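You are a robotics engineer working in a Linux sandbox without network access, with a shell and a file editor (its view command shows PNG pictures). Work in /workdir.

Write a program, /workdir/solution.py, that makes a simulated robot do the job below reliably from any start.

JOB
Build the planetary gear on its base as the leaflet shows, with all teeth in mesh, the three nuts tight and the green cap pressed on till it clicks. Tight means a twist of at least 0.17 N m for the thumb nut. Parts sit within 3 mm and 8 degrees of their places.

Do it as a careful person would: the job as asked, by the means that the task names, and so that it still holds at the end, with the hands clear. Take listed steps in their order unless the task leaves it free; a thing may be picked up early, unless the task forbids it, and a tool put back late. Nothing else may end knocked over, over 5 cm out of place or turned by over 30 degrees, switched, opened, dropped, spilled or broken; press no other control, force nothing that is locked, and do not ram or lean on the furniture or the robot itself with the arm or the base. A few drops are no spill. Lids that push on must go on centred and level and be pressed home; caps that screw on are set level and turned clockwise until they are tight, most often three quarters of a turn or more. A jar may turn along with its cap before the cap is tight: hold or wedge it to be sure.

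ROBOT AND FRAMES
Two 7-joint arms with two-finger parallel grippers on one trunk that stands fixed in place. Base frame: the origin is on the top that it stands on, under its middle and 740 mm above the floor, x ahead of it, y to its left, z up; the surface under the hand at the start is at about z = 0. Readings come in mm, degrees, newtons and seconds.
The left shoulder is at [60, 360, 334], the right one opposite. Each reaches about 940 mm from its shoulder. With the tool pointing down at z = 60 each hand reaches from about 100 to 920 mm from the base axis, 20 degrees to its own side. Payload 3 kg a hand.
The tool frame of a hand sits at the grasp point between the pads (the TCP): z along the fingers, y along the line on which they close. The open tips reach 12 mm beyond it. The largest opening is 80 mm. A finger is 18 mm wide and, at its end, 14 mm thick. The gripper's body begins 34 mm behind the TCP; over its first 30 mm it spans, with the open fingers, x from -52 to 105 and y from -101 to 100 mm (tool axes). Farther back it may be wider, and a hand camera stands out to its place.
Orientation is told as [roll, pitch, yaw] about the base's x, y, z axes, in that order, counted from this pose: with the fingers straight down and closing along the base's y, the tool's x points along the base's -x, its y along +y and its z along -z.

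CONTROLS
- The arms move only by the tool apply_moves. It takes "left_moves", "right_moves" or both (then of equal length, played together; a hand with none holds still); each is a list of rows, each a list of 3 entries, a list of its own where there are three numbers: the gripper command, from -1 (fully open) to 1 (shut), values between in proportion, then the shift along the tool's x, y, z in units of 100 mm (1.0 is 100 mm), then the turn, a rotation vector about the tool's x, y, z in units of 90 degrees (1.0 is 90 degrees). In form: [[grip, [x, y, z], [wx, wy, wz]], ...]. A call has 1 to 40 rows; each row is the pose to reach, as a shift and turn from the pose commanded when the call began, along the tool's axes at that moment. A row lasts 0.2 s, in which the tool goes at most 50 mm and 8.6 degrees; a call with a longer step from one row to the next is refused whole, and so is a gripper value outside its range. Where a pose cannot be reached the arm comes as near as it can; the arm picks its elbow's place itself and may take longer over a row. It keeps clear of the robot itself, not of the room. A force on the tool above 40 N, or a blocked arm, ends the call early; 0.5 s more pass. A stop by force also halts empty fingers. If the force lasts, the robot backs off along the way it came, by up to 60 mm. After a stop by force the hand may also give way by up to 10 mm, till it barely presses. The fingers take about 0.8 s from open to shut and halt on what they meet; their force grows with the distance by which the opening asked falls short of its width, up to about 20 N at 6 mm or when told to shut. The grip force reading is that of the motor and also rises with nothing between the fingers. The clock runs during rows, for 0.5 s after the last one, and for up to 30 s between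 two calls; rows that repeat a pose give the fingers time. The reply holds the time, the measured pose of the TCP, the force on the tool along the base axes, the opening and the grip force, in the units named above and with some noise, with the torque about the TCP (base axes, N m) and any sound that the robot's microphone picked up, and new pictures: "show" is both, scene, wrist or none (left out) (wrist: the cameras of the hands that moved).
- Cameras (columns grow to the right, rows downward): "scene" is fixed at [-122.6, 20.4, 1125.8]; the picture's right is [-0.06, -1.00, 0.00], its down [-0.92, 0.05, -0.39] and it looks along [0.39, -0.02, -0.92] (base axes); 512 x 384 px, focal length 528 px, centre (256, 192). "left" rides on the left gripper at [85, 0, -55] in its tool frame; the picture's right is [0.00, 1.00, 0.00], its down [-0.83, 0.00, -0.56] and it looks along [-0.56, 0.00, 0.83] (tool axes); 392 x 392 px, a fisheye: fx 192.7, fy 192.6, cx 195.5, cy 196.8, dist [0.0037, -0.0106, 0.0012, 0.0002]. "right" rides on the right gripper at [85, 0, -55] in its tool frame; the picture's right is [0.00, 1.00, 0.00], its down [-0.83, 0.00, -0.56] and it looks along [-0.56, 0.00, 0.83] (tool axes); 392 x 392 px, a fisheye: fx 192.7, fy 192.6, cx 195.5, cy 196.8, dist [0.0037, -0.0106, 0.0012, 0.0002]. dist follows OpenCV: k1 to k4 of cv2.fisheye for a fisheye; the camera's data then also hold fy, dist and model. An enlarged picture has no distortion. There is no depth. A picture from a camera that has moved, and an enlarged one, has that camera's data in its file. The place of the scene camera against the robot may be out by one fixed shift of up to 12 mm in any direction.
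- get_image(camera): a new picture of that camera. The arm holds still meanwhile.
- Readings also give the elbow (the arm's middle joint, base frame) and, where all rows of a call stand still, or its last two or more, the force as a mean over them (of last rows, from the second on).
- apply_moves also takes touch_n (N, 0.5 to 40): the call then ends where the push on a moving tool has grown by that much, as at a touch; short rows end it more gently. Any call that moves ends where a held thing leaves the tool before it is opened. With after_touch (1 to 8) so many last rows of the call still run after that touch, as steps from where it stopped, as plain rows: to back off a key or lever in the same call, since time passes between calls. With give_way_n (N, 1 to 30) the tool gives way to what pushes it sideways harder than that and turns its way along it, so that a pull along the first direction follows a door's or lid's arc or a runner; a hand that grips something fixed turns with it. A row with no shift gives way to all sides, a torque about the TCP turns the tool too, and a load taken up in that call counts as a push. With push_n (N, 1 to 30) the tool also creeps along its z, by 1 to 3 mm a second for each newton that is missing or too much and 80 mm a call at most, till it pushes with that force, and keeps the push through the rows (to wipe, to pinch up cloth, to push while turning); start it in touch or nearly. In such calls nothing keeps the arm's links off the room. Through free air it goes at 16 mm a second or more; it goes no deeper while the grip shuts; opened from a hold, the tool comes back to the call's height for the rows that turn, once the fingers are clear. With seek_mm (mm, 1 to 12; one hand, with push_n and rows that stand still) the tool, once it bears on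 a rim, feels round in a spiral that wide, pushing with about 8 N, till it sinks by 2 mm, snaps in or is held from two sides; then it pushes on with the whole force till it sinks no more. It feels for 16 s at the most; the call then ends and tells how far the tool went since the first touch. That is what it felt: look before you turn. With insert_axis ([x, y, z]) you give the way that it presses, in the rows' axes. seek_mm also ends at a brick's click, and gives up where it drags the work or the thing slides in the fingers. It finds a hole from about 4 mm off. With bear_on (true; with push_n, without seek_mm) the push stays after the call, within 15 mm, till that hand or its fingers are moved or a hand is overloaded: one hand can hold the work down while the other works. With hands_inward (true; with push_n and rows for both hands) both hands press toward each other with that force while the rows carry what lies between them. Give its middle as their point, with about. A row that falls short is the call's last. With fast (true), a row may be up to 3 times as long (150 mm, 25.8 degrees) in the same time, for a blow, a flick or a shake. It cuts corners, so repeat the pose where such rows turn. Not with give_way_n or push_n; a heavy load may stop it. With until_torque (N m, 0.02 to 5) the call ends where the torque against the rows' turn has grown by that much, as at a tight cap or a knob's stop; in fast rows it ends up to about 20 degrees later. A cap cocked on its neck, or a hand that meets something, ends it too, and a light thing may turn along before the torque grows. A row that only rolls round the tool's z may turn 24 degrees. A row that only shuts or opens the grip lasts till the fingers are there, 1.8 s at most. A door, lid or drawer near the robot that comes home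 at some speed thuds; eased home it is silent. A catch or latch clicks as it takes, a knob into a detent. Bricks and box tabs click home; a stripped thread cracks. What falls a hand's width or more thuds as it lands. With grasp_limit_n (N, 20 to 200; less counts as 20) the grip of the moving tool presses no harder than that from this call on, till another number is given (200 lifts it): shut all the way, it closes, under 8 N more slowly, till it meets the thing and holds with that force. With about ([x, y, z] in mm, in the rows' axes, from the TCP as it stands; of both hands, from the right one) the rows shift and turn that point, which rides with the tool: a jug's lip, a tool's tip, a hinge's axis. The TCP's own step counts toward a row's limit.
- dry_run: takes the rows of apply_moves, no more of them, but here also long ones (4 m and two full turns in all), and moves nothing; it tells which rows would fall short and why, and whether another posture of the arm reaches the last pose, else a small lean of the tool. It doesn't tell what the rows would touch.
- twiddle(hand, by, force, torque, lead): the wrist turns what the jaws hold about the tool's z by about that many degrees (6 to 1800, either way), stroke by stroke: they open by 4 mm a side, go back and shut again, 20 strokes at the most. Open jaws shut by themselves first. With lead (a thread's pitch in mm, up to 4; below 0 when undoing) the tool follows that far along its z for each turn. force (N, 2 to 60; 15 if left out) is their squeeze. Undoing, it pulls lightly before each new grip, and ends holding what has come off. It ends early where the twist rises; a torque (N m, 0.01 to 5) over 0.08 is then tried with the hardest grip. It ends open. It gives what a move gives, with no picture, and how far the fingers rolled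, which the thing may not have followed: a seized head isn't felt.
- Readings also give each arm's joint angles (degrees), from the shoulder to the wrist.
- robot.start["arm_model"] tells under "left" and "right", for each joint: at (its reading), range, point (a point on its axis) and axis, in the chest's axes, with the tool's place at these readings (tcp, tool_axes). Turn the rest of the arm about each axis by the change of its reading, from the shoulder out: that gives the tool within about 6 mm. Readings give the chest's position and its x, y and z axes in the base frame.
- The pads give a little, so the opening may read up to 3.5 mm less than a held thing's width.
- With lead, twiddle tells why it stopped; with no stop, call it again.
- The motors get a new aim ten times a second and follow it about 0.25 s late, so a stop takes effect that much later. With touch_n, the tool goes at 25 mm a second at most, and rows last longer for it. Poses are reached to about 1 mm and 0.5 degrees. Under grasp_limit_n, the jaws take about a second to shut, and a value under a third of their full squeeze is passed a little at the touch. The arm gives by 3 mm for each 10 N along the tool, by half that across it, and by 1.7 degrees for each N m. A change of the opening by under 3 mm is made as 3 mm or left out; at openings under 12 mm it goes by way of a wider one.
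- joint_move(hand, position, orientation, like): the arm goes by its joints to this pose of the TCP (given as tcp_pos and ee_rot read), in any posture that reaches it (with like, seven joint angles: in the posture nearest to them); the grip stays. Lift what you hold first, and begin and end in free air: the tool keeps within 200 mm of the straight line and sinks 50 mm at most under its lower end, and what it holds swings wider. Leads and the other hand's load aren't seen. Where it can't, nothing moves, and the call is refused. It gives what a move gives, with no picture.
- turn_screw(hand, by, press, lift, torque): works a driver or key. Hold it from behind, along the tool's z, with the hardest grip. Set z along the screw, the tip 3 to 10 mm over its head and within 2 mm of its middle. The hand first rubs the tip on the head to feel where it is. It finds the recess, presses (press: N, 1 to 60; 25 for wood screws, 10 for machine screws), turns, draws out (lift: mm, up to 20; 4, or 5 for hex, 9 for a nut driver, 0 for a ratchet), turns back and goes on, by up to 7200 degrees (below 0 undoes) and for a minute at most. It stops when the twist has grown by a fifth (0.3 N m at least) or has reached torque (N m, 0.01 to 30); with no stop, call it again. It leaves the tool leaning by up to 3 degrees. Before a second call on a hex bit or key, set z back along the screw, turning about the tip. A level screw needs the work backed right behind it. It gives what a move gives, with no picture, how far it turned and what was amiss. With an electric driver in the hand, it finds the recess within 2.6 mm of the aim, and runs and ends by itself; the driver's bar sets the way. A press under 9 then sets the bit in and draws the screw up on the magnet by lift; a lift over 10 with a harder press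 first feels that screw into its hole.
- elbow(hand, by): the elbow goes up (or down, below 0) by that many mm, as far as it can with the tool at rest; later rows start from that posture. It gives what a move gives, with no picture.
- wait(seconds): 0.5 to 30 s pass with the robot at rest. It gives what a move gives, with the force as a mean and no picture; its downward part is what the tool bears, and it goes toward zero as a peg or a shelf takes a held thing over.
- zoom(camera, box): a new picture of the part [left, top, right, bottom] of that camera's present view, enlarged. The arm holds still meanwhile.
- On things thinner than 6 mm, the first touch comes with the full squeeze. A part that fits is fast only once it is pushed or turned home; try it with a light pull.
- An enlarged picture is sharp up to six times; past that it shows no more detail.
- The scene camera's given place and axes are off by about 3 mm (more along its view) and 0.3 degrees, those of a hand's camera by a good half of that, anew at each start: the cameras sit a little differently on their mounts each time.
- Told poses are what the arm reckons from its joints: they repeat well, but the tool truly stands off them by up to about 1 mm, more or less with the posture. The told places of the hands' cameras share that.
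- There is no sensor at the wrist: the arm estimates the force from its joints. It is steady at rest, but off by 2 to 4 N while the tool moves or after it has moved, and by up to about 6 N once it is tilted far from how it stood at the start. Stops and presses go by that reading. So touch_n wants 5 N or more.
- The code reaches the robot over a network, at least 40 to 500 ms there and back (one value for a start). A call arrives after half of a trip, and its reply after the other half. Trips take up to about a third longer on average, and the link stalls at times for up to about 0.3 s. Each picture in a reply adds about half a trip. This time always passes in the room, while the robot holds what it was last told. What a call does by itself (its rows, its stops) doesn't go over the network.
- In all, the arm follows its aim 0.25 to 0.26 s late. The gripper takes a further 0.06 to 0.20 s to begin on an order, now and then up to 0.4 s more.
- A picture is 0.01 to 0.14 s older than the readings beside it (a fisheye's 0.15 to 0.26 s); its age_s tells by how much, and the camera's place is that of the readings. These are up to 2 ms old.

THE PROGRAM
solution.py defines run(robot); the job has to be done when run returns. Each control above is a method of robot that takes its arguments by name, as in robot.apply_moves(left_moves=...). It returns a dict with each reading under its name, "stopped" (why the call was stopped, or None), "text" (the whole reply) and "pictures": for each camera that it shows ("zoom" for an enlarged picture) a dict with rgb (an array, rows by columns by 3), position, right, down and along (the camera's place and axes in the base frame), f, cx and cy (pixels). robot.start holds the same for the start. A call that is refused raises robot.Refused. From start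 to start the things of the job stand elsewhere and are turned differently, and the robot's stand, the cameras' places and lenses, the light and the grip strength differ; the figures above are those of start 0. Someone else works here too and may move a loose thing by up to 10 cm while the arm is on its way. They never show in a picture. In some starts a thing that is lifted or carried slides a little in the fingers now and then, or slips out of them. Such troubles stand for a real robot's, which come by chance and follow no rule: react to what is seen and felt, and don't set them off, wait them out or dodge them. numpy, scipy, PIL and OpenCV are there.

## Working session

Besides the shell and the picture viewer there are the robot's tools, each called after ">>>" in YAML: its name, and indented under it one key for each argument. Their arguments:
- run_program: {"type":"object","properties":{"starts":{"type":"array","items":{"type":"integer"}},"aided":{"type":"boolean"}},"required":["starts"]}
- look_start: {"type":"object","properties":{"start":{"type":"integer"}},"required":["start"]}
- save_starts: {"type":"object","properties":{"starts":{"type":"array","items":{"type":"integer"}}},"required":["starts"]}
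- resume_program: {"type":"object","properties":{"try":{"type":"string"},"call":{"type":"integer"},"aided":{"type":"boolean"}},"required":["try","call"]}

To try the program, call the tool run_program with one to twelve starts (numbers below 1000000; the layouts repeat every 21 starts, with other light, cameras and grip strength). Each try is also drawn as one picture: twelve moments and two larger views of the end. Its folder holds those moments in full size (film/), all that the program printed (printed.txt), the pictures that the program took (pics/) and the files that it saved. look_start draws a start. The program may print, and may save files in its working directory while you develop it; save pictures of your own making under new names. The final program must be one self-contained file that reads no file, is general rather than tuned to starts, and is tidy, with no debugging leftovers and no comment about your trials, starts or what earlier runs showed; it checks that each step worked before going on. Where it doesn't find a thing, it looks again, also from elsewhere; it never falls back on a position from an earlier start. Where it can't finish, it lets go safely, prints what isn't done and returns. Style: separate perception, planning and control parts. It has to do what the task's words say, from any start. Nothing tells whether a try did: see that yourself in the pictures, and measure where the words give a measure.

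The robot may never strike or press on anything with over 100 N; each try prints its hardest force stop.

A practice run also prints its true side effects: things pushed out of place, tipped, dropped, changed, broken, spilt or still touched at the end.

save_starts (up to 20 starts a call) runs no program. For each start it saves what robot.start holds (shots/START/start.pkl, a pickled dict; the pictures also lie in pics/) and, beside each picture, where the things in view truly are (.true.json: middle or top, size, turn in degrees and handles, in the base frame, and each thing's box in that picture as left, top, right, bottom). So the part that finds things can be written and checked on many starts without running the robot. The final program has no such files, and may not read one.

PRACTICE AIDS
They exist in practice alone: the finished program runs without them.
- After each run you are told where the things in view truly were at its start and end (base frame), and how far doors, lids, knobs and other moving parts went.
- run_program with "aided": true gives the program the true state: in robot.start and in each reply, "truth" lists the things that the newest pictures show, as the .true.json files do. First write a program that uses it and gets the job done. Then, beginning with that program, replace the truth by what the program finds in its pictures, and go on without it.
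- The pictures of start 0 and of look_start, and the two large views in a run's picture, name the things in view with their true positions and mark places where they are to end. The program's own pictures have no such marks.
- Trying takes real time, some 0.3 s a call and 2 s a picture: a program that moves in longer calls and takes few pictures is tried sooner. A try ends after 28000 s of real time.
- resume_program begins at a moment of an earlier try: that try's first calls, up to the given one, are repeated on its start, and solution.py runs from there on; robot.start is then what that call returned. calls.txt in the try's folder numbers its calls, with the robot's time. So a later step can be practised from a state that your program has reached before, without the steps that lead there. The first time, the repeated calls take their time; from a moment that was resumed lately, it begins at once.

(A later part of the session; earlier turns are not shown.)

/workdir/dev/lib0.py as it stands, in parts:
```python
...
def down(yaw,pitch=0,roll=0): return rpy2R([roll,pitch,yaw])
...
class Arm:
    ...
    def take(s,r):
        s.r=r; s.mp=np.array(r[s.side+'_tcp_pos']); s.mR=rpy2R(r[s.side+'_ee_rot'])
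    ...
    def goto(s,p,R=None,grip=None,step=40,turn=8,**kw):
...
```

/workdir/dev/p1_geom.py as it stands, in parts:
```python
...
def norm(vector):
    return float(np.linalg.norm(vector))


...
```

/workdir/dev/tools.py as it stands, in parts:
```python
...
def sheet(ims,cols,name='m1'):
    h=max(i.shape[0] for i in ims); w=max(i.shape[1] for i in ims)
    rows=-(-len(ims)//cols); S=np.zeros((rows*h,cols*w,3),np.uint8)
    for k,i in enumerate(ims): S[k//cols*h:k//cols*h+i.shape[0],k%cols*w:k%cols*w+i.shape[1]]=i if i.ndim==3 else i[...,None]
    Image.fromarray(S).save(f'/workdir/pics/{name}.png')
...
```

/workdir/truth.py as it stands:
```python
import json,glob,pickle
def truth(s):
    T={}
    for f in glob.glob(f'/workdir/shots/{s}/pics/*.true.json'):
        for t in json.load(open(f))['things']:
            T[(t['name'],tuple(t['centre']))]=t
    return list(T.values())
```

View /workdir/pics/m1.png

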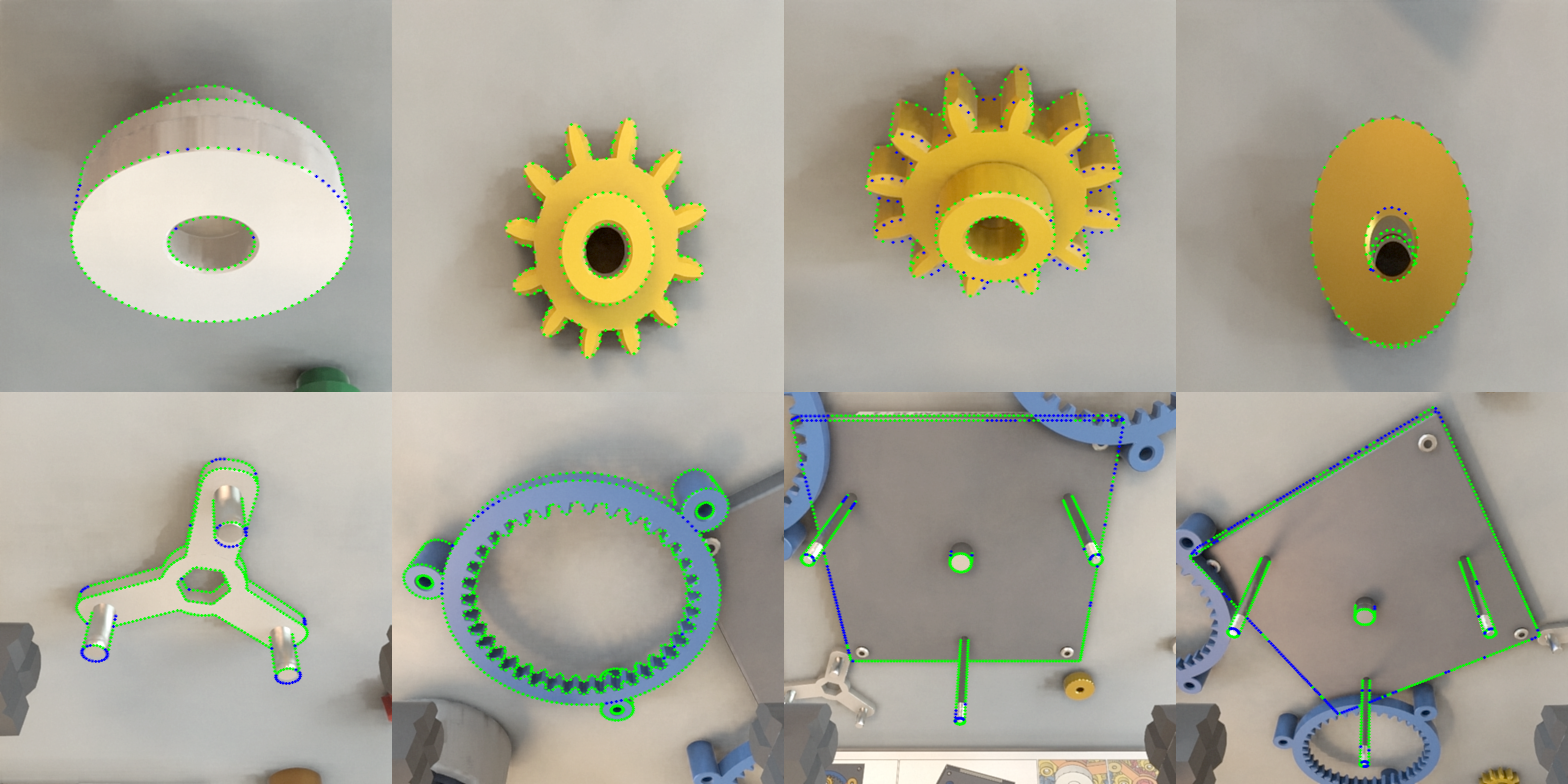

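View /workdir/pics/m2.png

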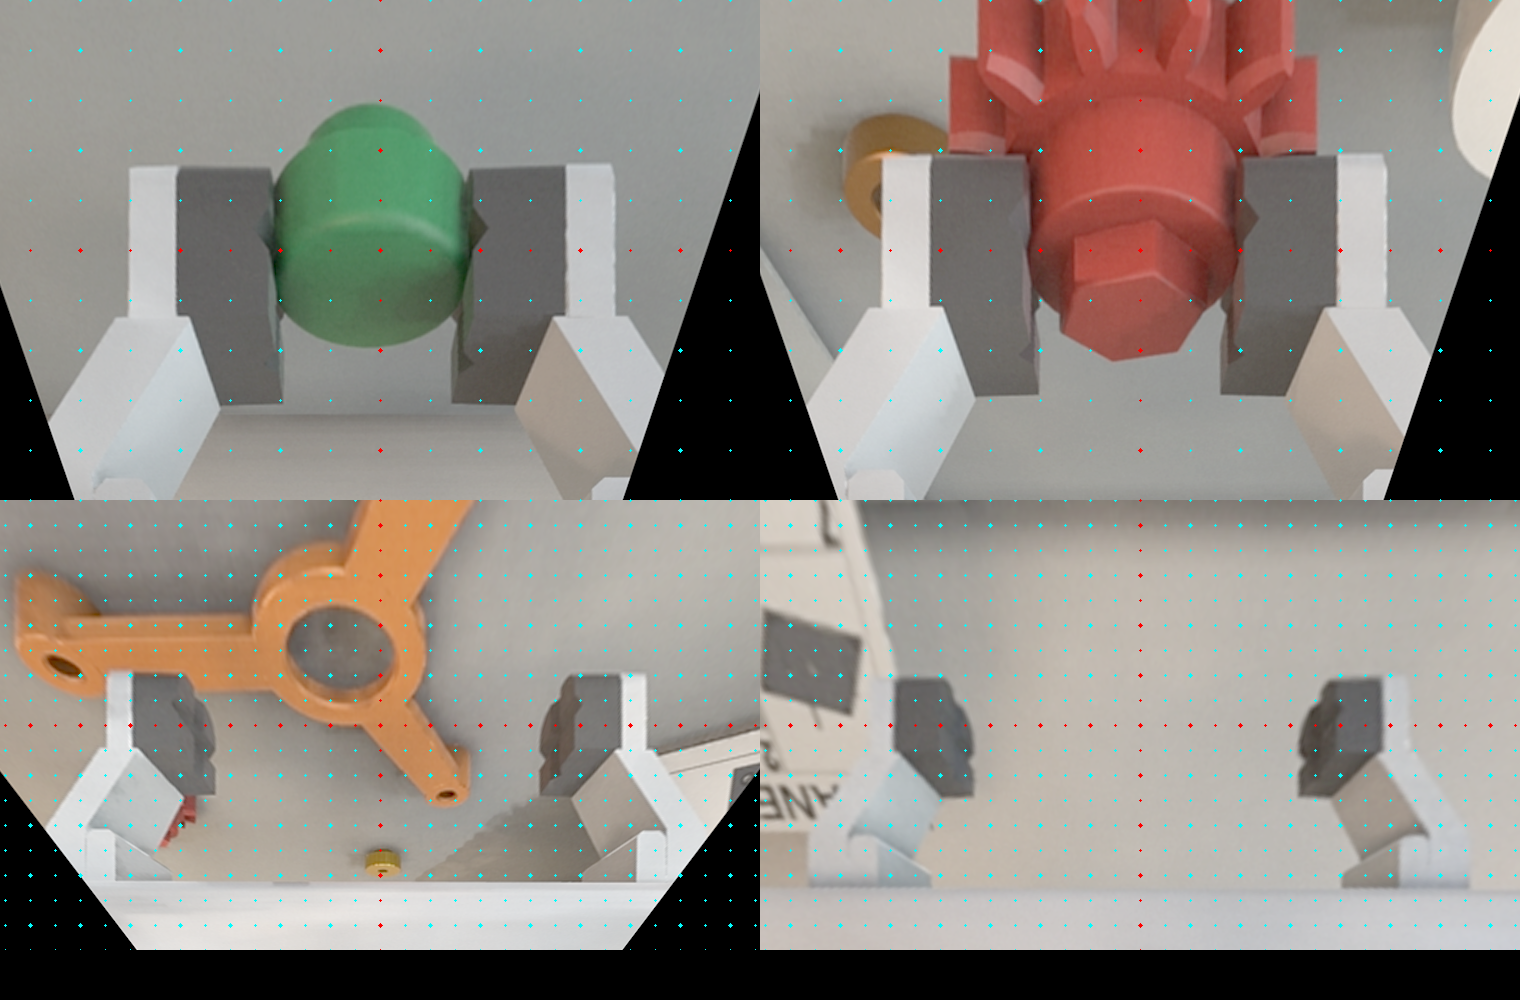

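```bash
cd /workdir/dev; python3 - <<'E'
import sys; sys.path.insert(0,'/workdir')
from truth import *
import numpy as np
L=[]
for s in range(20):
    for t in truth(s):
        c=np.array(t['centre'][:2]); d=min(np.linalg.norm(c-[60,360]),np.linalg.norm(c-[60,-360]))
        if d<260: L.append((round(d),s,t['name'][:6],c.tolist()))
L.sort(); print(len(L)); print(L[:25]); print([l for l in L if l[2]!='planet'])
E
cat > e4.py <<'E'
import time
def run(robot):
    L,R=Arm(robot,'left'),Arm(robot,'right')
    shots={}
    t0=time.time()
    L.goto([310,270,330]); R.goto([310,-270,330])
    for A in (L,R):
        r=robot.get_image(camera=A.side); shots['survey_'+A.side]=r['pictures'][A.side]
        r=robot.zoom(camera=A.side,box=[80,170,312,370]); shots['fingers_'+A.side]=r['pictures']['zoom']
        r=robot.wait(seconds=.5); shots['tcp_'+A.side]=(r[A.side+'_tcp_pos'],r[A.side+'_ee_rot'])
    print(list(r))
    pickle.dump(shots,open('shots.pkl','wb'))
    print(time.time()-t0, t0%10000)
    if abs(robot.start['left_tcp_pos'][0]-572.8)>1: return
    def dry(A,poses):
        rows=[[-1,[float(v) for v in A.R.T@(np.array(p)-A.p)/100],[float(v) for v in Rot.from_matrix(A.R.T@R).as_rotvec(degrees=True)/90]] for p,R in poses]
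        r=robot.dry_run(**{A.side+'_moves':rows}); return r
    for P in ([176,376],[208,276],[219,375],[266,252],[150,200],[170,500],[167,72]):
        for A in (L,R):
            for yaw in (0,90,-90):
                r=dry(A,[(P+[100],down(yaw)),(P+[24],down(yaw))])
                print(A.side,P,yaw,r['text'][:420])
    print({k:v for k,v in r.items()})
    print(time.time()-t0)
E
cat lib0.py e4.py > ../solution.py
```

```text
101
[(117, 0, 'planet', [176.0, -376.0]), (119, 2, 'planet', [179.0, 355.0]), (120, 9, 'planet', [161.0, 425.0]), (121, 18, 'planet', [180.0, 343.0]), (122, 16, 'planet', [182.0, 352.0]), (124, 16, 'planet', [128.0, -256.0]), (128, 5, 'planet', [176.0, -306.0]), (128, 10, 'planet', [169.0, 427.0]), (128, 13, 'planet', [188.0, 366.0]), (128, 19, 'planet', [182.0, 399.0]), (134, 17, 'planet', [179.0, 422.0]), (138, 17, 'planet', [196.0, 338.0]), (139, 5, 'planet', [174.0, 280.0]), (145, 1, 'planet', [204.0, -377.0]), (145, 6, 'planet', [205.0, -366.0]), (147, 18, 'planet', [177.0, -449.0]), (149, 3, 'planet', [206.0, -391.0]), (152, 6, 'planet', [211.0, 378.0]), (152, 16, 'planet', [212.0, -368.0]), (152, 17, 'planet', [212.0, -353.0]), (160, 0, 'planet', [219.0, 375.0]), (160, 14, 'planet', [214.0, -315.0]), (161, 2, 'planet', [220.0, -375.0]), (161, 14, 'planet', [210.0, -419.0]), (162, 4, 'planet', [196.0, -448.0])]
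[(179, 2, 'ring g', [161.0, 212.0]), (185, 17, 'ring g', [145.0, 196.0]), (186, 12, 'ring g', [245.0, 374.0]), (189, 4, 'ring g', [139.0, -188.0]), (189, 13, 'ring g', [145.0, 191.0]), (191, 18, 'ring g', [192.0, 222.0]), (196, 6, 'ring g', [182.0, -206.0]), (199, 11, 'ring g', [255.0, -322.0]), (200, 3, 'ring g', [156.0, -184.0]), (202, 7, 'ring g', [185.0, 201.0]), (203, 9, 'ring g', [195.0, 208.0]), (204, 12, 'sun ge', [255.0, -301.0]), (206, 10, 'ring g', [176.0, 190.0]), (213, 8, 'ring g', [272.0, -340.0]), (224, 6, 'ring g', [232.0, 217.0]), (226, 9, 'sun ge', [283.0, -396.0]), (233, 2, 'ring g', [252.0, -228.0]), (233, 16, 'ring g', [255.0, -233.0]), (236, 19, 'ring g', [241.0, 209.0]), (240, 14, 'ring g', [191.0, 159.0]), (242, 15, 'ring g', [187.0, -154.0]), (251, 9, 'ring g', [178.0, -138.0]), (257, 1, 'ring g', [256.0, -193.0]), (257, 18, 'ring g', [179.0, -132.0]), (258, 5, 'sun ge', [303.0, 272.0])]
```

>>> run_program:
  starts: [1,5,9,12]

```text
start 1: the program ran to its end; ended at 11 s after 50 calls; force stops 0; side effects: none; picture: runs/006_start1/film.png
truly, at the start (base frame, mm): bronze bush middle [462.0, 324.0, 5.0], turned -89.0 degrees; planet carrier middle [383.0, 204.0, 11.0], turned -83.0 degrees; ring gear middle [212.0, 130.0, 13.0], turned -103.0 degrees; planet gear middle [319.0, 330.0, 9.0], turned -74.0 degrees; planet gear middle [342.0, 458.0, 9.0], turned -118.0 degrees; sun gear middle [382.0, 289.0, 12.0], turned -91.0 degrees; planet carrier middle [408.0, -183.0, 11.0], turned -120.0 degrees; ring gear middle [256.0, -193.0, 13.0], turned -98.0 degrees; planet gear middle [204.0, -377.0, 9.0], turned -120.0 degrees; planet gear middle [337.0, -343.0, 9.0], turned -73.0 degrees; planet gear middle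 [291.0, -443.0, 9.0], turned -101.0 degrees; sun gear middle [387.0, -431.0, 12.0], turned -64.0 degrees; top bridge middle [515.0, -339.0, 8.0], turned -99.0 degrees; white handwheel middle [552.0, 286.0, 14.0], turned -87.0 degrees; thumb nut middle [382.0, 102.0, 7.0], turned -74.0 degrees; thumb nut middle [493.0, 415.0, 7.0], turned -96.0 degrees
truly, at the end (base frame, mm): bronze bush middle [462.0, 324.0, 5.0], turned -89.0 degrees; planet carrier middle [383.0, 204.0, 11.0], turned -83.0 degrees; ring gear middle [212.0, 130.0, 13.0], turned -103.0 degrees; planet gear middle [171.0, 306.0, 9.0], turned -78.0 degrees; planet gear middle [319.0, 330.0, 9.0], turned -74.0 degrees; planet gear middle [342.0, 458.0, 9.0], turned -118.0 degrees; sun gear middle [382.0, 289.0, 12.0], turned -91.0 degrees; planet carrier middle [408.0, -183.0, 11.0], turned -120.0 degrees; ring gear middle [256.0, -193.0, 13.0], turned -98.0 degrees; planet gear middle [204.0, -377.0, 9.0], turned -120.0 degrees; planet gear middle [337.0, -343.0, 9.0], turned -73.0 degrees; planet gear middle [291.0, -443.0, 9.0], turned -101.0 degrees; sun gear middle [387.0, -431.0, 12.0], turned -64.0 degrees; top bridge middle [515.0, -339.0, 8.0], turned -99.0 degrees; white handwheel middle [552.0, 286.0, 14.0], turned -87.0 degrees; thumb nut middle [382.0, 102.0, 7.0], turned -74.0 degrees
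ort by 81.0 mm and 13.0 degrees; no clear posture reaches the last pose from here; it does with the tool turned by [0.0, 15.0, 0.0] degrees about the base axes)
left [170, 500] 0 left hand would fall short: row 1, 2 (row 1: the arm would meet the robot's body; short by 259.0 mm and 0.0 degrees; another posture of the arm reaches the last pose)
left [170, 500] 90 left hand would fall short: row 1, 2 (row 1: joint 2, 4 at its end (1 is at the shoulder); short by 248.0 mm and 62.0 degrees; another posture of the arm reaches the last pose)
left [170, 500] -90 left hand would fall short: row 1, 2 (row 1: the arm would meet the robot's body; short by 252.0 mm and 64.0 degrees; another posture of the arm reaches the last pose)
right [170, 500] 0 right hand would fall short: row 1, 2 (row 1: the arm would meet the other arm; short by 307.0 mm and 0.0 degrees; no clear posture reaches the last pose from here)
right [170, 500] 90 right hand would fall short: row 1, 2 (row 1: the arm would meet the other arm; short by 306.0 mm and 34.0 degrees; no clear posture reaches the last pose from here)
right [170, 500] -90 right hand would fall short: row 1, 2 (row 1: the arm would meet the other arm; short by 307.0 mm and 34.0 degrees; no clear posture reaches the last pose from here)
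left [167, 72] 0 left hand would fall short: row 2 (row 2: the arm would meet the robot's body; short by 26.0 mm and 0.0 degrees; another posture of the arm reaches the last pose)
left [167, 72] 90 left hand would fall short: row 2 (row 2: the arm would meet the robot's body; short by 37.0 mm and 0.0 degrees; another posture of the arm reaches the last pose)
left [167, 72] -90 left hand would fall short: row 2 (row 2: the arm would meet the robot's body; short by 7.0 mm and 0.0 degrees; another posture of the arm reaches the last pose)
right [167, 72] 0 every row is in reach
right [167, 72] 90 every row is in reach
right [167, 72] -90 right hand would fall short: row 1, 2 (row 1: the arm would meet the robot's body; short by 28.0 mm and 6.0 degrees; another posture of the arm reaches the last pose)
{'stopped': None, 'text': "right hand would fall short: row 1, 2 (row 1: the arm would meet the robot's body; short by 28.0 mm and 6.0 degrees; another posture of the arm reaches the last pose)", 'right hand would fall short': "row 1, 2 (row 1: the arm would meet the robot's body; short by 28.0 mm and 6.0 degrees; another posture of the arm reaches the last pose)", 'pictures': {}}
112.32982420921326

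start 5: the program ran to its end; ended at 9 s after 8 calls; force stops 0; side effects: none; picture: runs/006_start5/film.png
truly, at the start (base frame, mm): bronze bush middle [485.0, 258.0, 5.0], turned -100.0 degrees; planet carrier middle [393.0, 203.0, 11.0], turned -96.0 degrees; ring gear middle [206.0, 99.0, 13.0], turned -61.0 degrees; planet gear middle [174.0, 280.0, 9.0], turned -73.0 degrees; planet gear middle [343.0, 350.0, 9.0], turned -107.0 degrees; sun gear middle [303.0, 272.0, 12.0], turned -117.0 degrees; planet carrier middle [394.0, -189.0, 11.0], turned -79.0 degrees; ring gear middle [236.0, -151.0, 13.0], turned -92.0 degrees; planet gear middle [176.0, -306.0, 9.0], turned -75.0 degrees; planet gear middle [223.0, -390.0, 9.0], turned -103.0 degrees; planet gear middle [303.0, -350.0, 9.0], turned -61.0 degrees; sun gear middle [417.0, -472.0, 12.0], turned -90.0 degrees; top bridge middle [467.0, -346.0, 8.0], turned -89.0 degrees; white handwheel middle [520.0, 369.0, 14.0], turned -111.0 degrees; thumb nut middle [409.0, -15.0, 7.0], turned -55.0 degrees; thumb nut middle [405.0, 361.0, 7.0], turned -82.0 degrees
truly, at the end (base frame, mm): bronze bush middle [485.0, 258.0, 5.0], turned -100.0 degrees; planet carrier middle [393.0, 203.0, 11.0], turned -96.0 degrees; ring gear middle [206.0, 99.0, 13.0], turned -61.0 degrees; planet gear middle [174.0, 280.0, 9.0], turned -73.0 degrees; planet gear middle [343.0, 350.0, 9.0], turned -107.0 degrees; planet gear middle [153.0, 437.0, 9.0], turned -120.0 degrees; sun gear middle [303.0, 272.0, 12.0], turned -117.0 degrees; planet carrier middle [394.0, -189.0, 11.0], turned -79.0 degrees; ring gear middle [236.0, -151.0, 13.0], turned -92.0 degrees; planet gear middle [176.0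, -306.0, 9.0], turned -75.0 degrees; planet gear middle [223.0, -390.0, 9.0], turned -103.0 degrees; planet gear middle [303.0, -350.0, 9.0], turned -61.0 degrees; sun gear middle [417.0, -472.0, 12.0], turned -90.0 degrees; top bridge middle [467.0, -346.0, 8.0], turned -89.0 degrees; white handwheel middle [520.0, 369.0, 14.0], turned -111.0 degrees; thumb nut middle [409.0, -15.0, 7.0], turned -55.0 degrees
['stopped', 'text', 'time', 'left_tcp_pos', 'left_ee_rot', 'left_ft_force', 'left_mean force', 'left_torque', 'left_opening', 'left_grip_force', 'left_joint angles', 'left_elbow', 'right_tcp_pos', 'right_ee_rot', 'right_ft_force', 'right_mean force', 'right_torque', 'right_opening', 'right_grip_force', 'right_joint angles', 'right_elbow', 'chest position', 'chest axes', 'head pan, tilt', 'pictures']
91.7761242389679 5853.427044391632

start 9: the program ran to its end; ended at 8 s after 8 calls; force stops 0; side effects: none; picture: runs/006_start9/film.png
truly, at the start (base frame, mm): bronze bush middle [459.0, 362.0, 5.0], turned -98.0 degrees; planet carrier middle [356.0, 237.0, 11.0], turned -86.0 degrees; ring gear middle [195.0, 208.0, 13.0], turned -69.0 degrees; planet gear middle [161.0, 425.0, 9.0], turned -124.0 degrees; planet gear middle [360.0, 469.0, 9.0], turned -115.0 degrees; planet gear middle [279.0, 427.0, 9.0], turned -99.0 degrees; sun gear middle [404.0, 351.0, 12.0], turned -96.0 degrees; planet carrier middle [431.0, -86.0, 11.0], turned -74.0 degrees; ring gear middle [178.0, -138.0, 13.0], turned -83.0 degrees; planet gear middle [219.0, -270.0, 9.0], turned -76.0 degrees; planet gear middle [292.0, -320.0, 9.0], turned -113.0 degrees; sun gear middle [283.0, -396.0, 12.0], turned -107.0 degrees; top bridge middle [492.0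, -237.0, 8.0], turned -90.0 degrees; white handwheel middle [322.0, 350.0, 14.0], turned -86.0 degrees; thumb nut middle [436.0, 267.0, 7.0], turned -117.0 degrees; thumb nut middle [376.0, 527.0, 7.0], turned -94.0 degrees
truly, at the end (base frame, mm): bronze bush middle [459.0, 362.0, 5.0], turned -98.0 degrees; planet carrier middle [356.0, 237.0, 11.0], turned -86.0 degrees; ring gear middle [195.0, 208.0, 13.0], turned -69.0 degrees; planet gear middle [161.0, 425.0, 9.0], turned -124.0 degrees; planet gear middle [360.0, 469.0, 9.0], turned -115.0 degrees; planet gear middle [279.0, 427.0, 9.0], turned -99.0 degrees; sun gear middle [404.0, 351.0, 12.0], turned -96.0 degrees; planet carrier middle [431.0, -86.0, 11.0], turned -74.0 degrees; ring gear middle [178.0, -138.0, 13.0], turned -83.0 degrees; planet gear middle [153.0, -268.0, 9.0], turned -79.0 degrees; planet gear middle [219.0, -270.0, 9.0], turned -76.0 degrees; planet gear middle [292.0, -320.0, 9.0], turned -113.0 degrees; sun gear middle [283.0, -396.0, 12.0], turned -107.0 degrees; top bridge middle [492.0, -237.0, 8.0], turned -90.0 degrees; white handwheel middle [322.0, 350.0, 14.0], turned -86.0 degrees; thumb nut middle [436.0, 267.0, 7.0], turned -117.0 degrees
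['stopped', 'text', 'time', 'left_tcp_pos', 'left_ee_rot', 'left_ft_force', 'left_mean force', 'left_torque', 'left_opening', 'left_grip_force', 'left_joint angles', 'left_elbow', 'right_tcp_pos', 'right_ee_rot', 'right_ft_force', 'right_mean force', 'right_torque', 'right_opening', 'right_grip_force', 'right_joint angles', 'right_elbow', 'chest position', 'chest axes', 'pictures']
91.35406613349915 5857.225169181824

start 12: the program ran to its end; ended at 8 s after 8 calls; force stops 0; side effects: none; picture: runs/006_start12/film.png
truly, at the start (base frame, mm): bronze bush middle [402.0, 560.0, 5.0], turned -94.0 degrees; planet carrier middle [448.0, 386.0, 11.0], turned -85.0 degrees; ring gear middle [245.0, 374.0, 13.0], turned -99.0 degrees; planet gear middle [143.0, 505.0, 9.0], turned -62.0 degrees; planet gear middle [225.0, 510.0, 9.0], turned -125.0 degrees; planet gear middle [263.0, 645.0, 9.0], turned -103.0 degrees; sun gear middle [380.0, 485.0, 12.0], turned -96.0 degrees; planet carrier middle [439.0, 108.0, 11.0], turned -68.0 degrees; ring gear middle [171.0, -30.0, 13.0], turned -96.0 degrees; planet gear middle [299.0, -38.0, 9.0], turned -83.0 degrees; planet gear middle [392.0, -151.0, 9.0], turned -51.0 degrees; planet gear middle [309.0, -185.0, 9.0], turned -102.0 degrees; sun gear middle [255.0, -301.0, 12.0], turned -100.0 degrees; top bridge middle [543.0, -117.0, 8.0], turned -105.0 degrees; white handwheel middle [578.0, 509.0, 14.0], turned -117.0 degrees; thumb nut middle [367.0, 333.0, 7.0], turned -58.0 degrees
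truly, at the end (base frame, mm): bronze bush middle [402.0, 560.0, 5.0], turned -94.0 degrees; planet carrier middle [448.0, 386.0, 11.0], turned -85.0 degrees; ring gear middle [245.0, 374.0, 13.0], turned -99.0 degrees; planet gear middle [143.0, 505.0, 9.0], turned -62.0 degrees; planet gear middle [225.0, 510.0, 9.0], turned -125.0 degrees; planet gear middle [263.0, 645.0, 9.0], turned -103.0 degrees; sun gear middle [380.0, 485.0, 12.0], turned -96.0 degrees; planet carrier middle [439.0, 108.0, 11.0], turned -68.0 degrees; ring gear middle [171.0, -30.0, 13.0], turned -96.0 degrees; planet gear middle [299.0, -38.0, 9.0], turned -83.0 degrees; planet gear middle [392.0, -151.0, 9.0], turned -51.0 degrees; planet gear middle [309.0, -185.0, 9.0], turned -102.0 degrees; sun gear middle [255.0, -301.0, 12.0], turned -100.0 degrees; top bridge middle [543.0, -117.0, 8.0], turned -105.0 degrees; white handwheel middle [578.0, 509.0, 14.0], turned -117.0 degrees; thumb nut middle [367.0, 333.0, 7.0], turned -58.0 degrees
['stopped', 'text', 'time', 'left_tcp_pos', 'left_ee_rot', 'left_ft_force', 'left_mean force', 'left_torque', 'left_opening', 'left_grip_force', 'left_joint angles', 'left_elbow', 'right_tcp_pos', 'right_ee_rot', 'right_ft_force', 'right_mean force', 'right_torque', 'right_opening', 'right_grip_force', 'right_joint angles', 'right_elbow', 'chest position', 'chest axes', 'pictures']
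89.42439723014832 5862.134418725967
```

```bash
cd /workdir/runs; ls; head -2 00[6-9]*/printed.txt | cut -c1-500
```

```text
002_start0
003_start0
004_start0
005_start0
006_start1
006_start12
006_start5
006_start9
==> 006_start1/printed.txt <==
['stopped', 'text', 'time', 'left_tcp_pos', 'left_ee_rot', 'left_ft_force', 'left_mean force', 'left_torque', 'left_opening', 'left_grip_force', 'left_joint angles', 'left_elbow', 'right_tcp_pos', 'right_ee_rot', 'right_ft_force', 'right_mean force', 'right_torque', 'right_opening', 'right_grip_force', 'right_joint angles', 'right_elbow', 'chest position', 'chest axes', 'pictures']
90.00088024139404 5861.4920036792755

==> 006_start12/printed.txt <==
['stopped', 'text', 'time', 'left_tcp_pos', 'left_ee_rot', 'left_ft_force', 'left_mean force', 'left_torque', 'left_opening', 'left_grip_force', 'left_joint angles', 'left_elbow', 'right_tcp_pos', 'right_ee_rot', 'right_ft_force', 'right_mean force', 'right_torque', 'right_opening', 'right_grip_force', 'right_joint angles', 'right_elbow', 'chest position', 'chest axes', 'pictures']
89.42439723014832 5862.134418725967

==> 006_start5/printed.txt <==
['stopped', 'text', 'time', 'left_tcp_pos', 'left_ee_rot', 'left_ft_force', 'left_mean force', 'left_torque', 'left_opening', 'left_grip_force', 'left_joint angles', 'left_elbow', 'right_tcp_pos', 'right_ee_rot', 'right_ft_force', 'right_mean force', 'right_torque', 'right_opening', 'right_grip_force', 'right_joint angles', 'right_elbow', 'chest position', 'chest axes', 'head pan, tilt', 'pictures']
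91.7761242389679 5853.427044391632

==> 006_start9/printed.txt <==
['stopped', 'text', 'time', 'left_tcp_pos', 'left_ee_rot', 'left_ft_force', 'left_mean force', 'left_torque', 'left_opening', 'left_grip_force', 'left_joint angles', 'left_elbow', 'right_tcp_pos', 'right_ee_rot', 'right_ft_force', 'right_mean force', 'right_torque', 'right_opening', 'right_grip_force', 'right_joint angles', 'right_elbow', 'chest position', 'chest axes', 'pictures']
91.35406613349915 5857.225169181824
```

```bash
cd /workdir/runs; sed -n 3,45p 006_start1/printed.txt | sed -e 's/ hand would fall short//; s/another posture of the arm reaches the last pose/OTHER/; s/no clear posture reaches the last pose from here/NONE/; s/the arm would meet//; s/(1 is at the shoulder)//; s/it does with the tool turned by//; s/degrees about the base axes//' | cut -c1-170; cd /workdir/dev; python3 - <<'E'
from tools import *
ims=[]
for s in (1,5,9,12):
    d=pickle.load(open(f'/workdir/runs/006_start{s}/shots.pkl','rb'))
    ims+=[d[k]['rgb'] for k in ('survey_left','survey_right','fingers_left','fingers_right')]
print(d['fingers_left']['f'],d['fingers_left']['cx'],d['fingers_left']['cy'])
sheet(ims,4)
E
```

```text
left [176, 376] 0 left: row 1, 2 (row 1:  the robot's body; short by 201.0 mm and 0.0 degrees; NONE)
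left [176, 376] 90 left: row 1, 2 (row 1: joint 2, 4 at its end ; short by 193.0 mm and 60.0 degrees; NONE)
left [176, 376] -90 left: row 1, 2 (row 1: joint 2, 4 at its end ; short by 193.0 mm and 60.0 degrees; NONE)
right [176, 376] 0 right: row 1, 2 (row 1:  the other arm; short by 178.0 mm and 0.0 degrees; NONE)
right [176, 376] 90 right: row 1, 2 (row 1:  the other arm; short by 178.0 mm and 23.0 degrees; NONE)
right [176, 376] -90 right: row 1, 2 (row 1:  the other arm; short by 200.0 mm and 25.0 degrees; NONE)
left [208, 276] 0 left: row 1, 2 (row 1: joint 2, 4 at its end ; short by 148.0 mm and 0.0 degrees; NONE;  [0.0, 30.0, 0.0] )
left [208, 276] 90 left: row 1, 2 (row 1: joint 2, 4 at its end ; short by 149.0 mm and 53.0 degrees; NONE;  [0.0, 30.0, 0.0] )
left [208, 276] -90 left: row 1, 2 (row 1: joint 2, 4 at its end ; short by 149.0 mm and 53.0 degrees; NONE;  [0.0, 30.0, 0.0] )
right [208, 276] 0 right: row 1, 2 (row 1:  the other arm; short by 69.0 mm and 0.0 degrees; NONE;  [0.0, 30.0, 0.0] )
right [208, 276] 90 right: row 1, 2 (row 1:  the other arm; short by 68.0 mm and 10.0 degrees; NONE;  [0.0, 30.0, 0.0] )
right [208, 276] -90 right: row 1, 2 (row 1:  the other arm; short by 101.0 mm and 15.0 degrees; NONE;  [0.0, 30.0, 0.0] )
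left [219, 375] 0 left: row 1, 2 (row 1:  the robot's body; short by 172.0 mm and 0.0 degrees; NONE)
left [219, 375] 90 left: row 1, 2 (row 1: joint 4 at its end ; short by 171.0 mm and 57.0 degrees; NONE)
left [219, 375] -90 left: row 1, 2 (row 1: joint 4 at its end ; short by 171.0 mm and 57.0 degrees; NONE)
right [219, 375] 0 right: row 1, 2 (row 1:  the other arm; short by 234.0 mm and 0.0 degrees; NONE)
right [219, 375] 90 right: row 1, 2 (row 1:  the other arm; short by 234.0 mm and 31.0 degrees; NONE)
right [219, 375] -90 right: row 1, 2 (row 1:  the other arm; short by 231.0 mm and 30.0 degrees; NONE)
left [266, 252] 0 left: row 1, 2 (row 1: joint 2, 4 at its end ; short by 95.0 mm and 0.0 degrees; OTHER)
left [266, 252] 90 left: row 1, 2 (row 1: joint 2, 4 at its end ; short by 93.0 mm and 36.0 degrees; OTHER)
left [266, 252] -90 left: row 1, 2 (row 1: joint 2, 4 at its end ; short by 93.0 mm and 36.0 degrees; OTHER)
right [266, 252] 0 right: row 1, 2 (row 1:  the other arm; short by 136.0 mm and 0.0 degrees; OTHER)
right [266, 252] 90 right: row 1, 2 (row 1:  the other arm; short by 137.0 mm and 22.0 degrees; OTHER)
right [266, 252] -90 right: row 1, 2 (row 1:  the other arm; short by 137.0 mm and 22.0 degrees; OTHER)
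left [150, 200] 0 left: row 1, 2 (row 1:  the robot's body; short by 182.0 mm and 0.0 degrees; NONE;  [0.0, 15.0, 0.0] )
left [150, 200] 90 left: row 1, 2 (row 1: joint 2, 4 at its end ; short by 179.0 mm and 55.0 degrees; OTHER)
left [150, 200] -90 left: row 1, 2 (row 1: joint 2, 4 at its end ; short by 179.0 mm and 55.0 degrees; NONE;  [0.0, 15.0, 0.0] )
right [150, 200] 0 right: row 1, 2 (row 1:  the robot's body; short by 12.0 mm and 0.0 degrees; NONE;  [0.0, 15.0, 0.0] )
right [150, 200] 90 every row is in reach
right [150, 200] -90 right: row 1, 2 (row 1:  the robot's body; short by 81.0 mm and 13.0 degrees; NONE;  [0.0, 15.0, 0.0] )
left [170, 500] 0 left: row 1, 2 (row 1:  the robot's body; short by 259.0 mm and 0.0 degrees; OTHER)
left [170, 500] 90 left: row 1, 2 (row 1: joint 2, 4 at its end ; short by 248.0 mm and 62.0 degrees; OTHER)
left [170, 500] -90 left: row 1, 2 (row 1:  the robot's body; short by 252.0 mm and 64.0 degrees; OTHER)
right [170, 500] 0 right: row 1, 2 (row 1:  the other arm; short by 307.0 mm and 0.0 degrees; NONE)
right [170, 500] 90 right: row 1, 2 (row 1:  the other arm; short by 306.0 mm and 34.0 degrees; NONE)
right [170, 500] -90 right: row 1, 2 (row 1:  the other arm; short by 307.0 mm and 34.0 degrees; NONE)
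left [167, 72] 0 left: row 2 (row 2:  the robot's body; short by 26.0 mm and 0.0 degrees; OTHER)
left [167, 72] 90 left: row 2 (row 2:  the robot's body; short by 37.0 mm and 0.0 degrees; OTHER)
left [167, 72] -90 left: row 2 (row 2:  the robot's body; short by 7.0 mm and 0.0 degrees; OTHER)
right [167, 72] 0 every row is in reach
right [167, 72] 90 every row is in reach
right [167, 72] -90 right: row 1, 2 (row 1:  the robot's body; short by 28.0 mm and 6.0 degrees; OTHER)
{'stopped': None, 'text': "right: row 1, 2 (row 1:  the robot's body; short by 28.0 mm and 6.0 degrees; OTHER)", 'right hand would fall short': "row 1, 2 (row 1: the arm 
183.3 194.5 63.8
```

View /workdir/pics/m1.png

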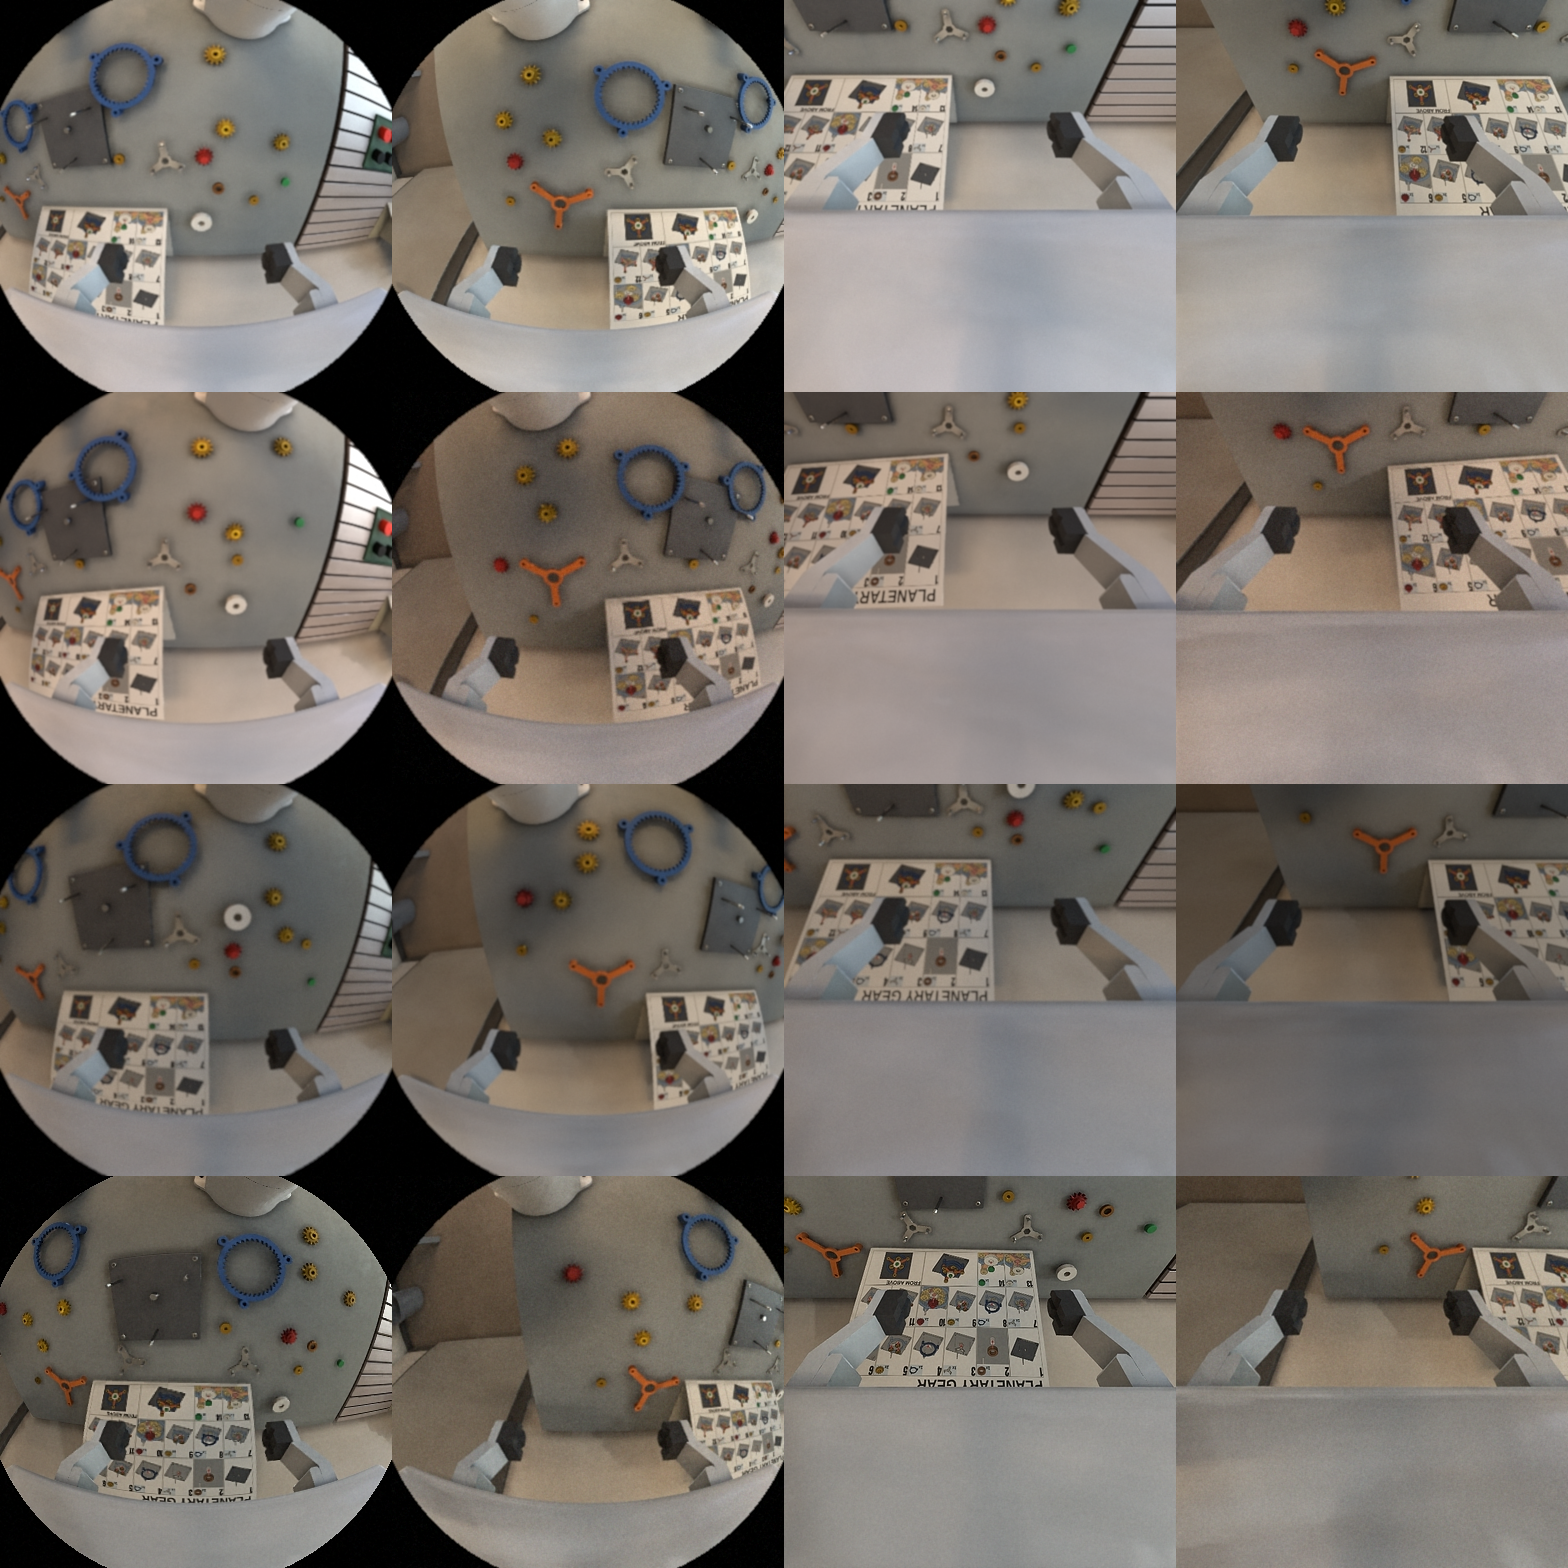

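```bash
cd /workdir/dev; grep stopped ../runs/003_start0/printed.txt | head -1; cat > e5.py <<'E'
import time
def lean(yaw,l): return Rot.from_euler('z',yaw,degrees=True).as_matrix()@down(0,l)
def short(t):
    for a,b in ((' hand would fall short',''),('another posture of the arm reaches the last pose','OTHER'),('no clear posture reaches the last pose from here','NONE'),('the arm would meet ',''),('(1 is at the shoulder)',''),('it does with the tool turned by',''),('degrees about the base axes',''),('every row is in reach','ok'),('short by ',''),(' degrees','')): t=t.replace(a,b)
    return t
def run(robot):
    L,R=Arm(robot,'left'),Arm(robot,'right')
    shots={}
    R.goto([430,-300,330],lean(0,20)); r=L.goto([430,300,330],lean(0,20)); print(r['left_joint angles'])
    shots['survey_left']=robot.get_image(camera='left')['pictures']['left']
    def dry(A,poses):
        rows=[[-1,[float(v) for v in A.R.T@(np.array(p)-A.p)/100],[float(v) for v in Rot.from_matrix(A.R.T@R).as_rotvec(degrees=True)/90]] for p,R in poses]
        return short(robot.dry_run(**{A.side+'_moves':rows})['text'])
    R.goto([430,-360,150],lean(0,0))
    for ang in (0,45):
      u=np.array([np.cos(np.radians(ang)),np.sin(np.radians(ang)),0]); o=np.array([60,-360,0.])
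      for d,ls in ((115,(40,50,60)),(140,(30,40,50)),(180,(20,30,40)),(230,(0,15,30)),(260,(0,)),(280,(0,))):
        for l in ls:
            Rr=lean(ang,l); P=o+u*d+[0,0,18]
            print(ang,d,l,dry(R,[(o+u*360+[0,0,120],Rr),(P-Rr[:,2]*70,Rr),(P,Rr),(P+[0,0,35],Rr),(o+u*330+[0,0,53],Rr),(o+u*330+[0,0,18],Rr)]))
    for d in (250,270,285,300):
        for yaw in (0,60,-60,120,-120):
            P=o+[d,0,25]; Rr=lean(yaw,0)
            print('vert',d,yaw,dry(R,[(o+[360,0,120],Rr),(P+[0,0,90],Rr),(P,Rr),(P+[0,0,90],Rr)]))
    R.goto([450,-200,100],lean(0,0))
    for P in ([400,-200,100],[400,-200,60],[400,-220,60],[400,-220,70]):
        P=np.array(P,float); R.goto(P); print('goto',(R.mp-P).round(2),R.r['right_ee_rot'])
        r=robot.wait(seconds=.5); R.take(r); print(' wait',(R.mp-P).round(2),R.r['right_ee_rot'])
        for k in range(3):
            R.goto(R.p+P-R.mp,down(0)@R.mR.T@R.R); print('  fix',(R.mp-P).round(2),R.r['right_ee_rot'],R.r['time'])
    R.goto([380,-220,40],grip=1.); 
    r=R.goto([380,-220,5],step=5,touch_n=5); print(r['stopped'],R.mp,r['right_ft_force'],r['time'],r['right_opening'])
    r=R.goto(R.p); print(R.mp,r['right_ft_force'],r['time'])
    for k in range(6):
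        r=R.goto(R.p+[0,0,.5]); print(R.p,R.mp,r['right_ft_force'],r['time'])
    R.goto([400,-220,80])
    for g in (-.5,0,.5,.6,-1): r=R.goto(R.p,grip=g); print(g,r['right_opening'],r['time'])
    pickle.dump(shots,open('shots.pkl','wb'))
E
cat lib0.py e5.py > ../solution.py
```

```text
nut [513.3 134.6  30.1] [513.3 134.6  30.1] [0.0, 0.6, 27.8] stopped in row 8 (left hand): the force on the tool passed its limit at 41 N (the readings are from after the stop); the commanded pose is now the measured one
```

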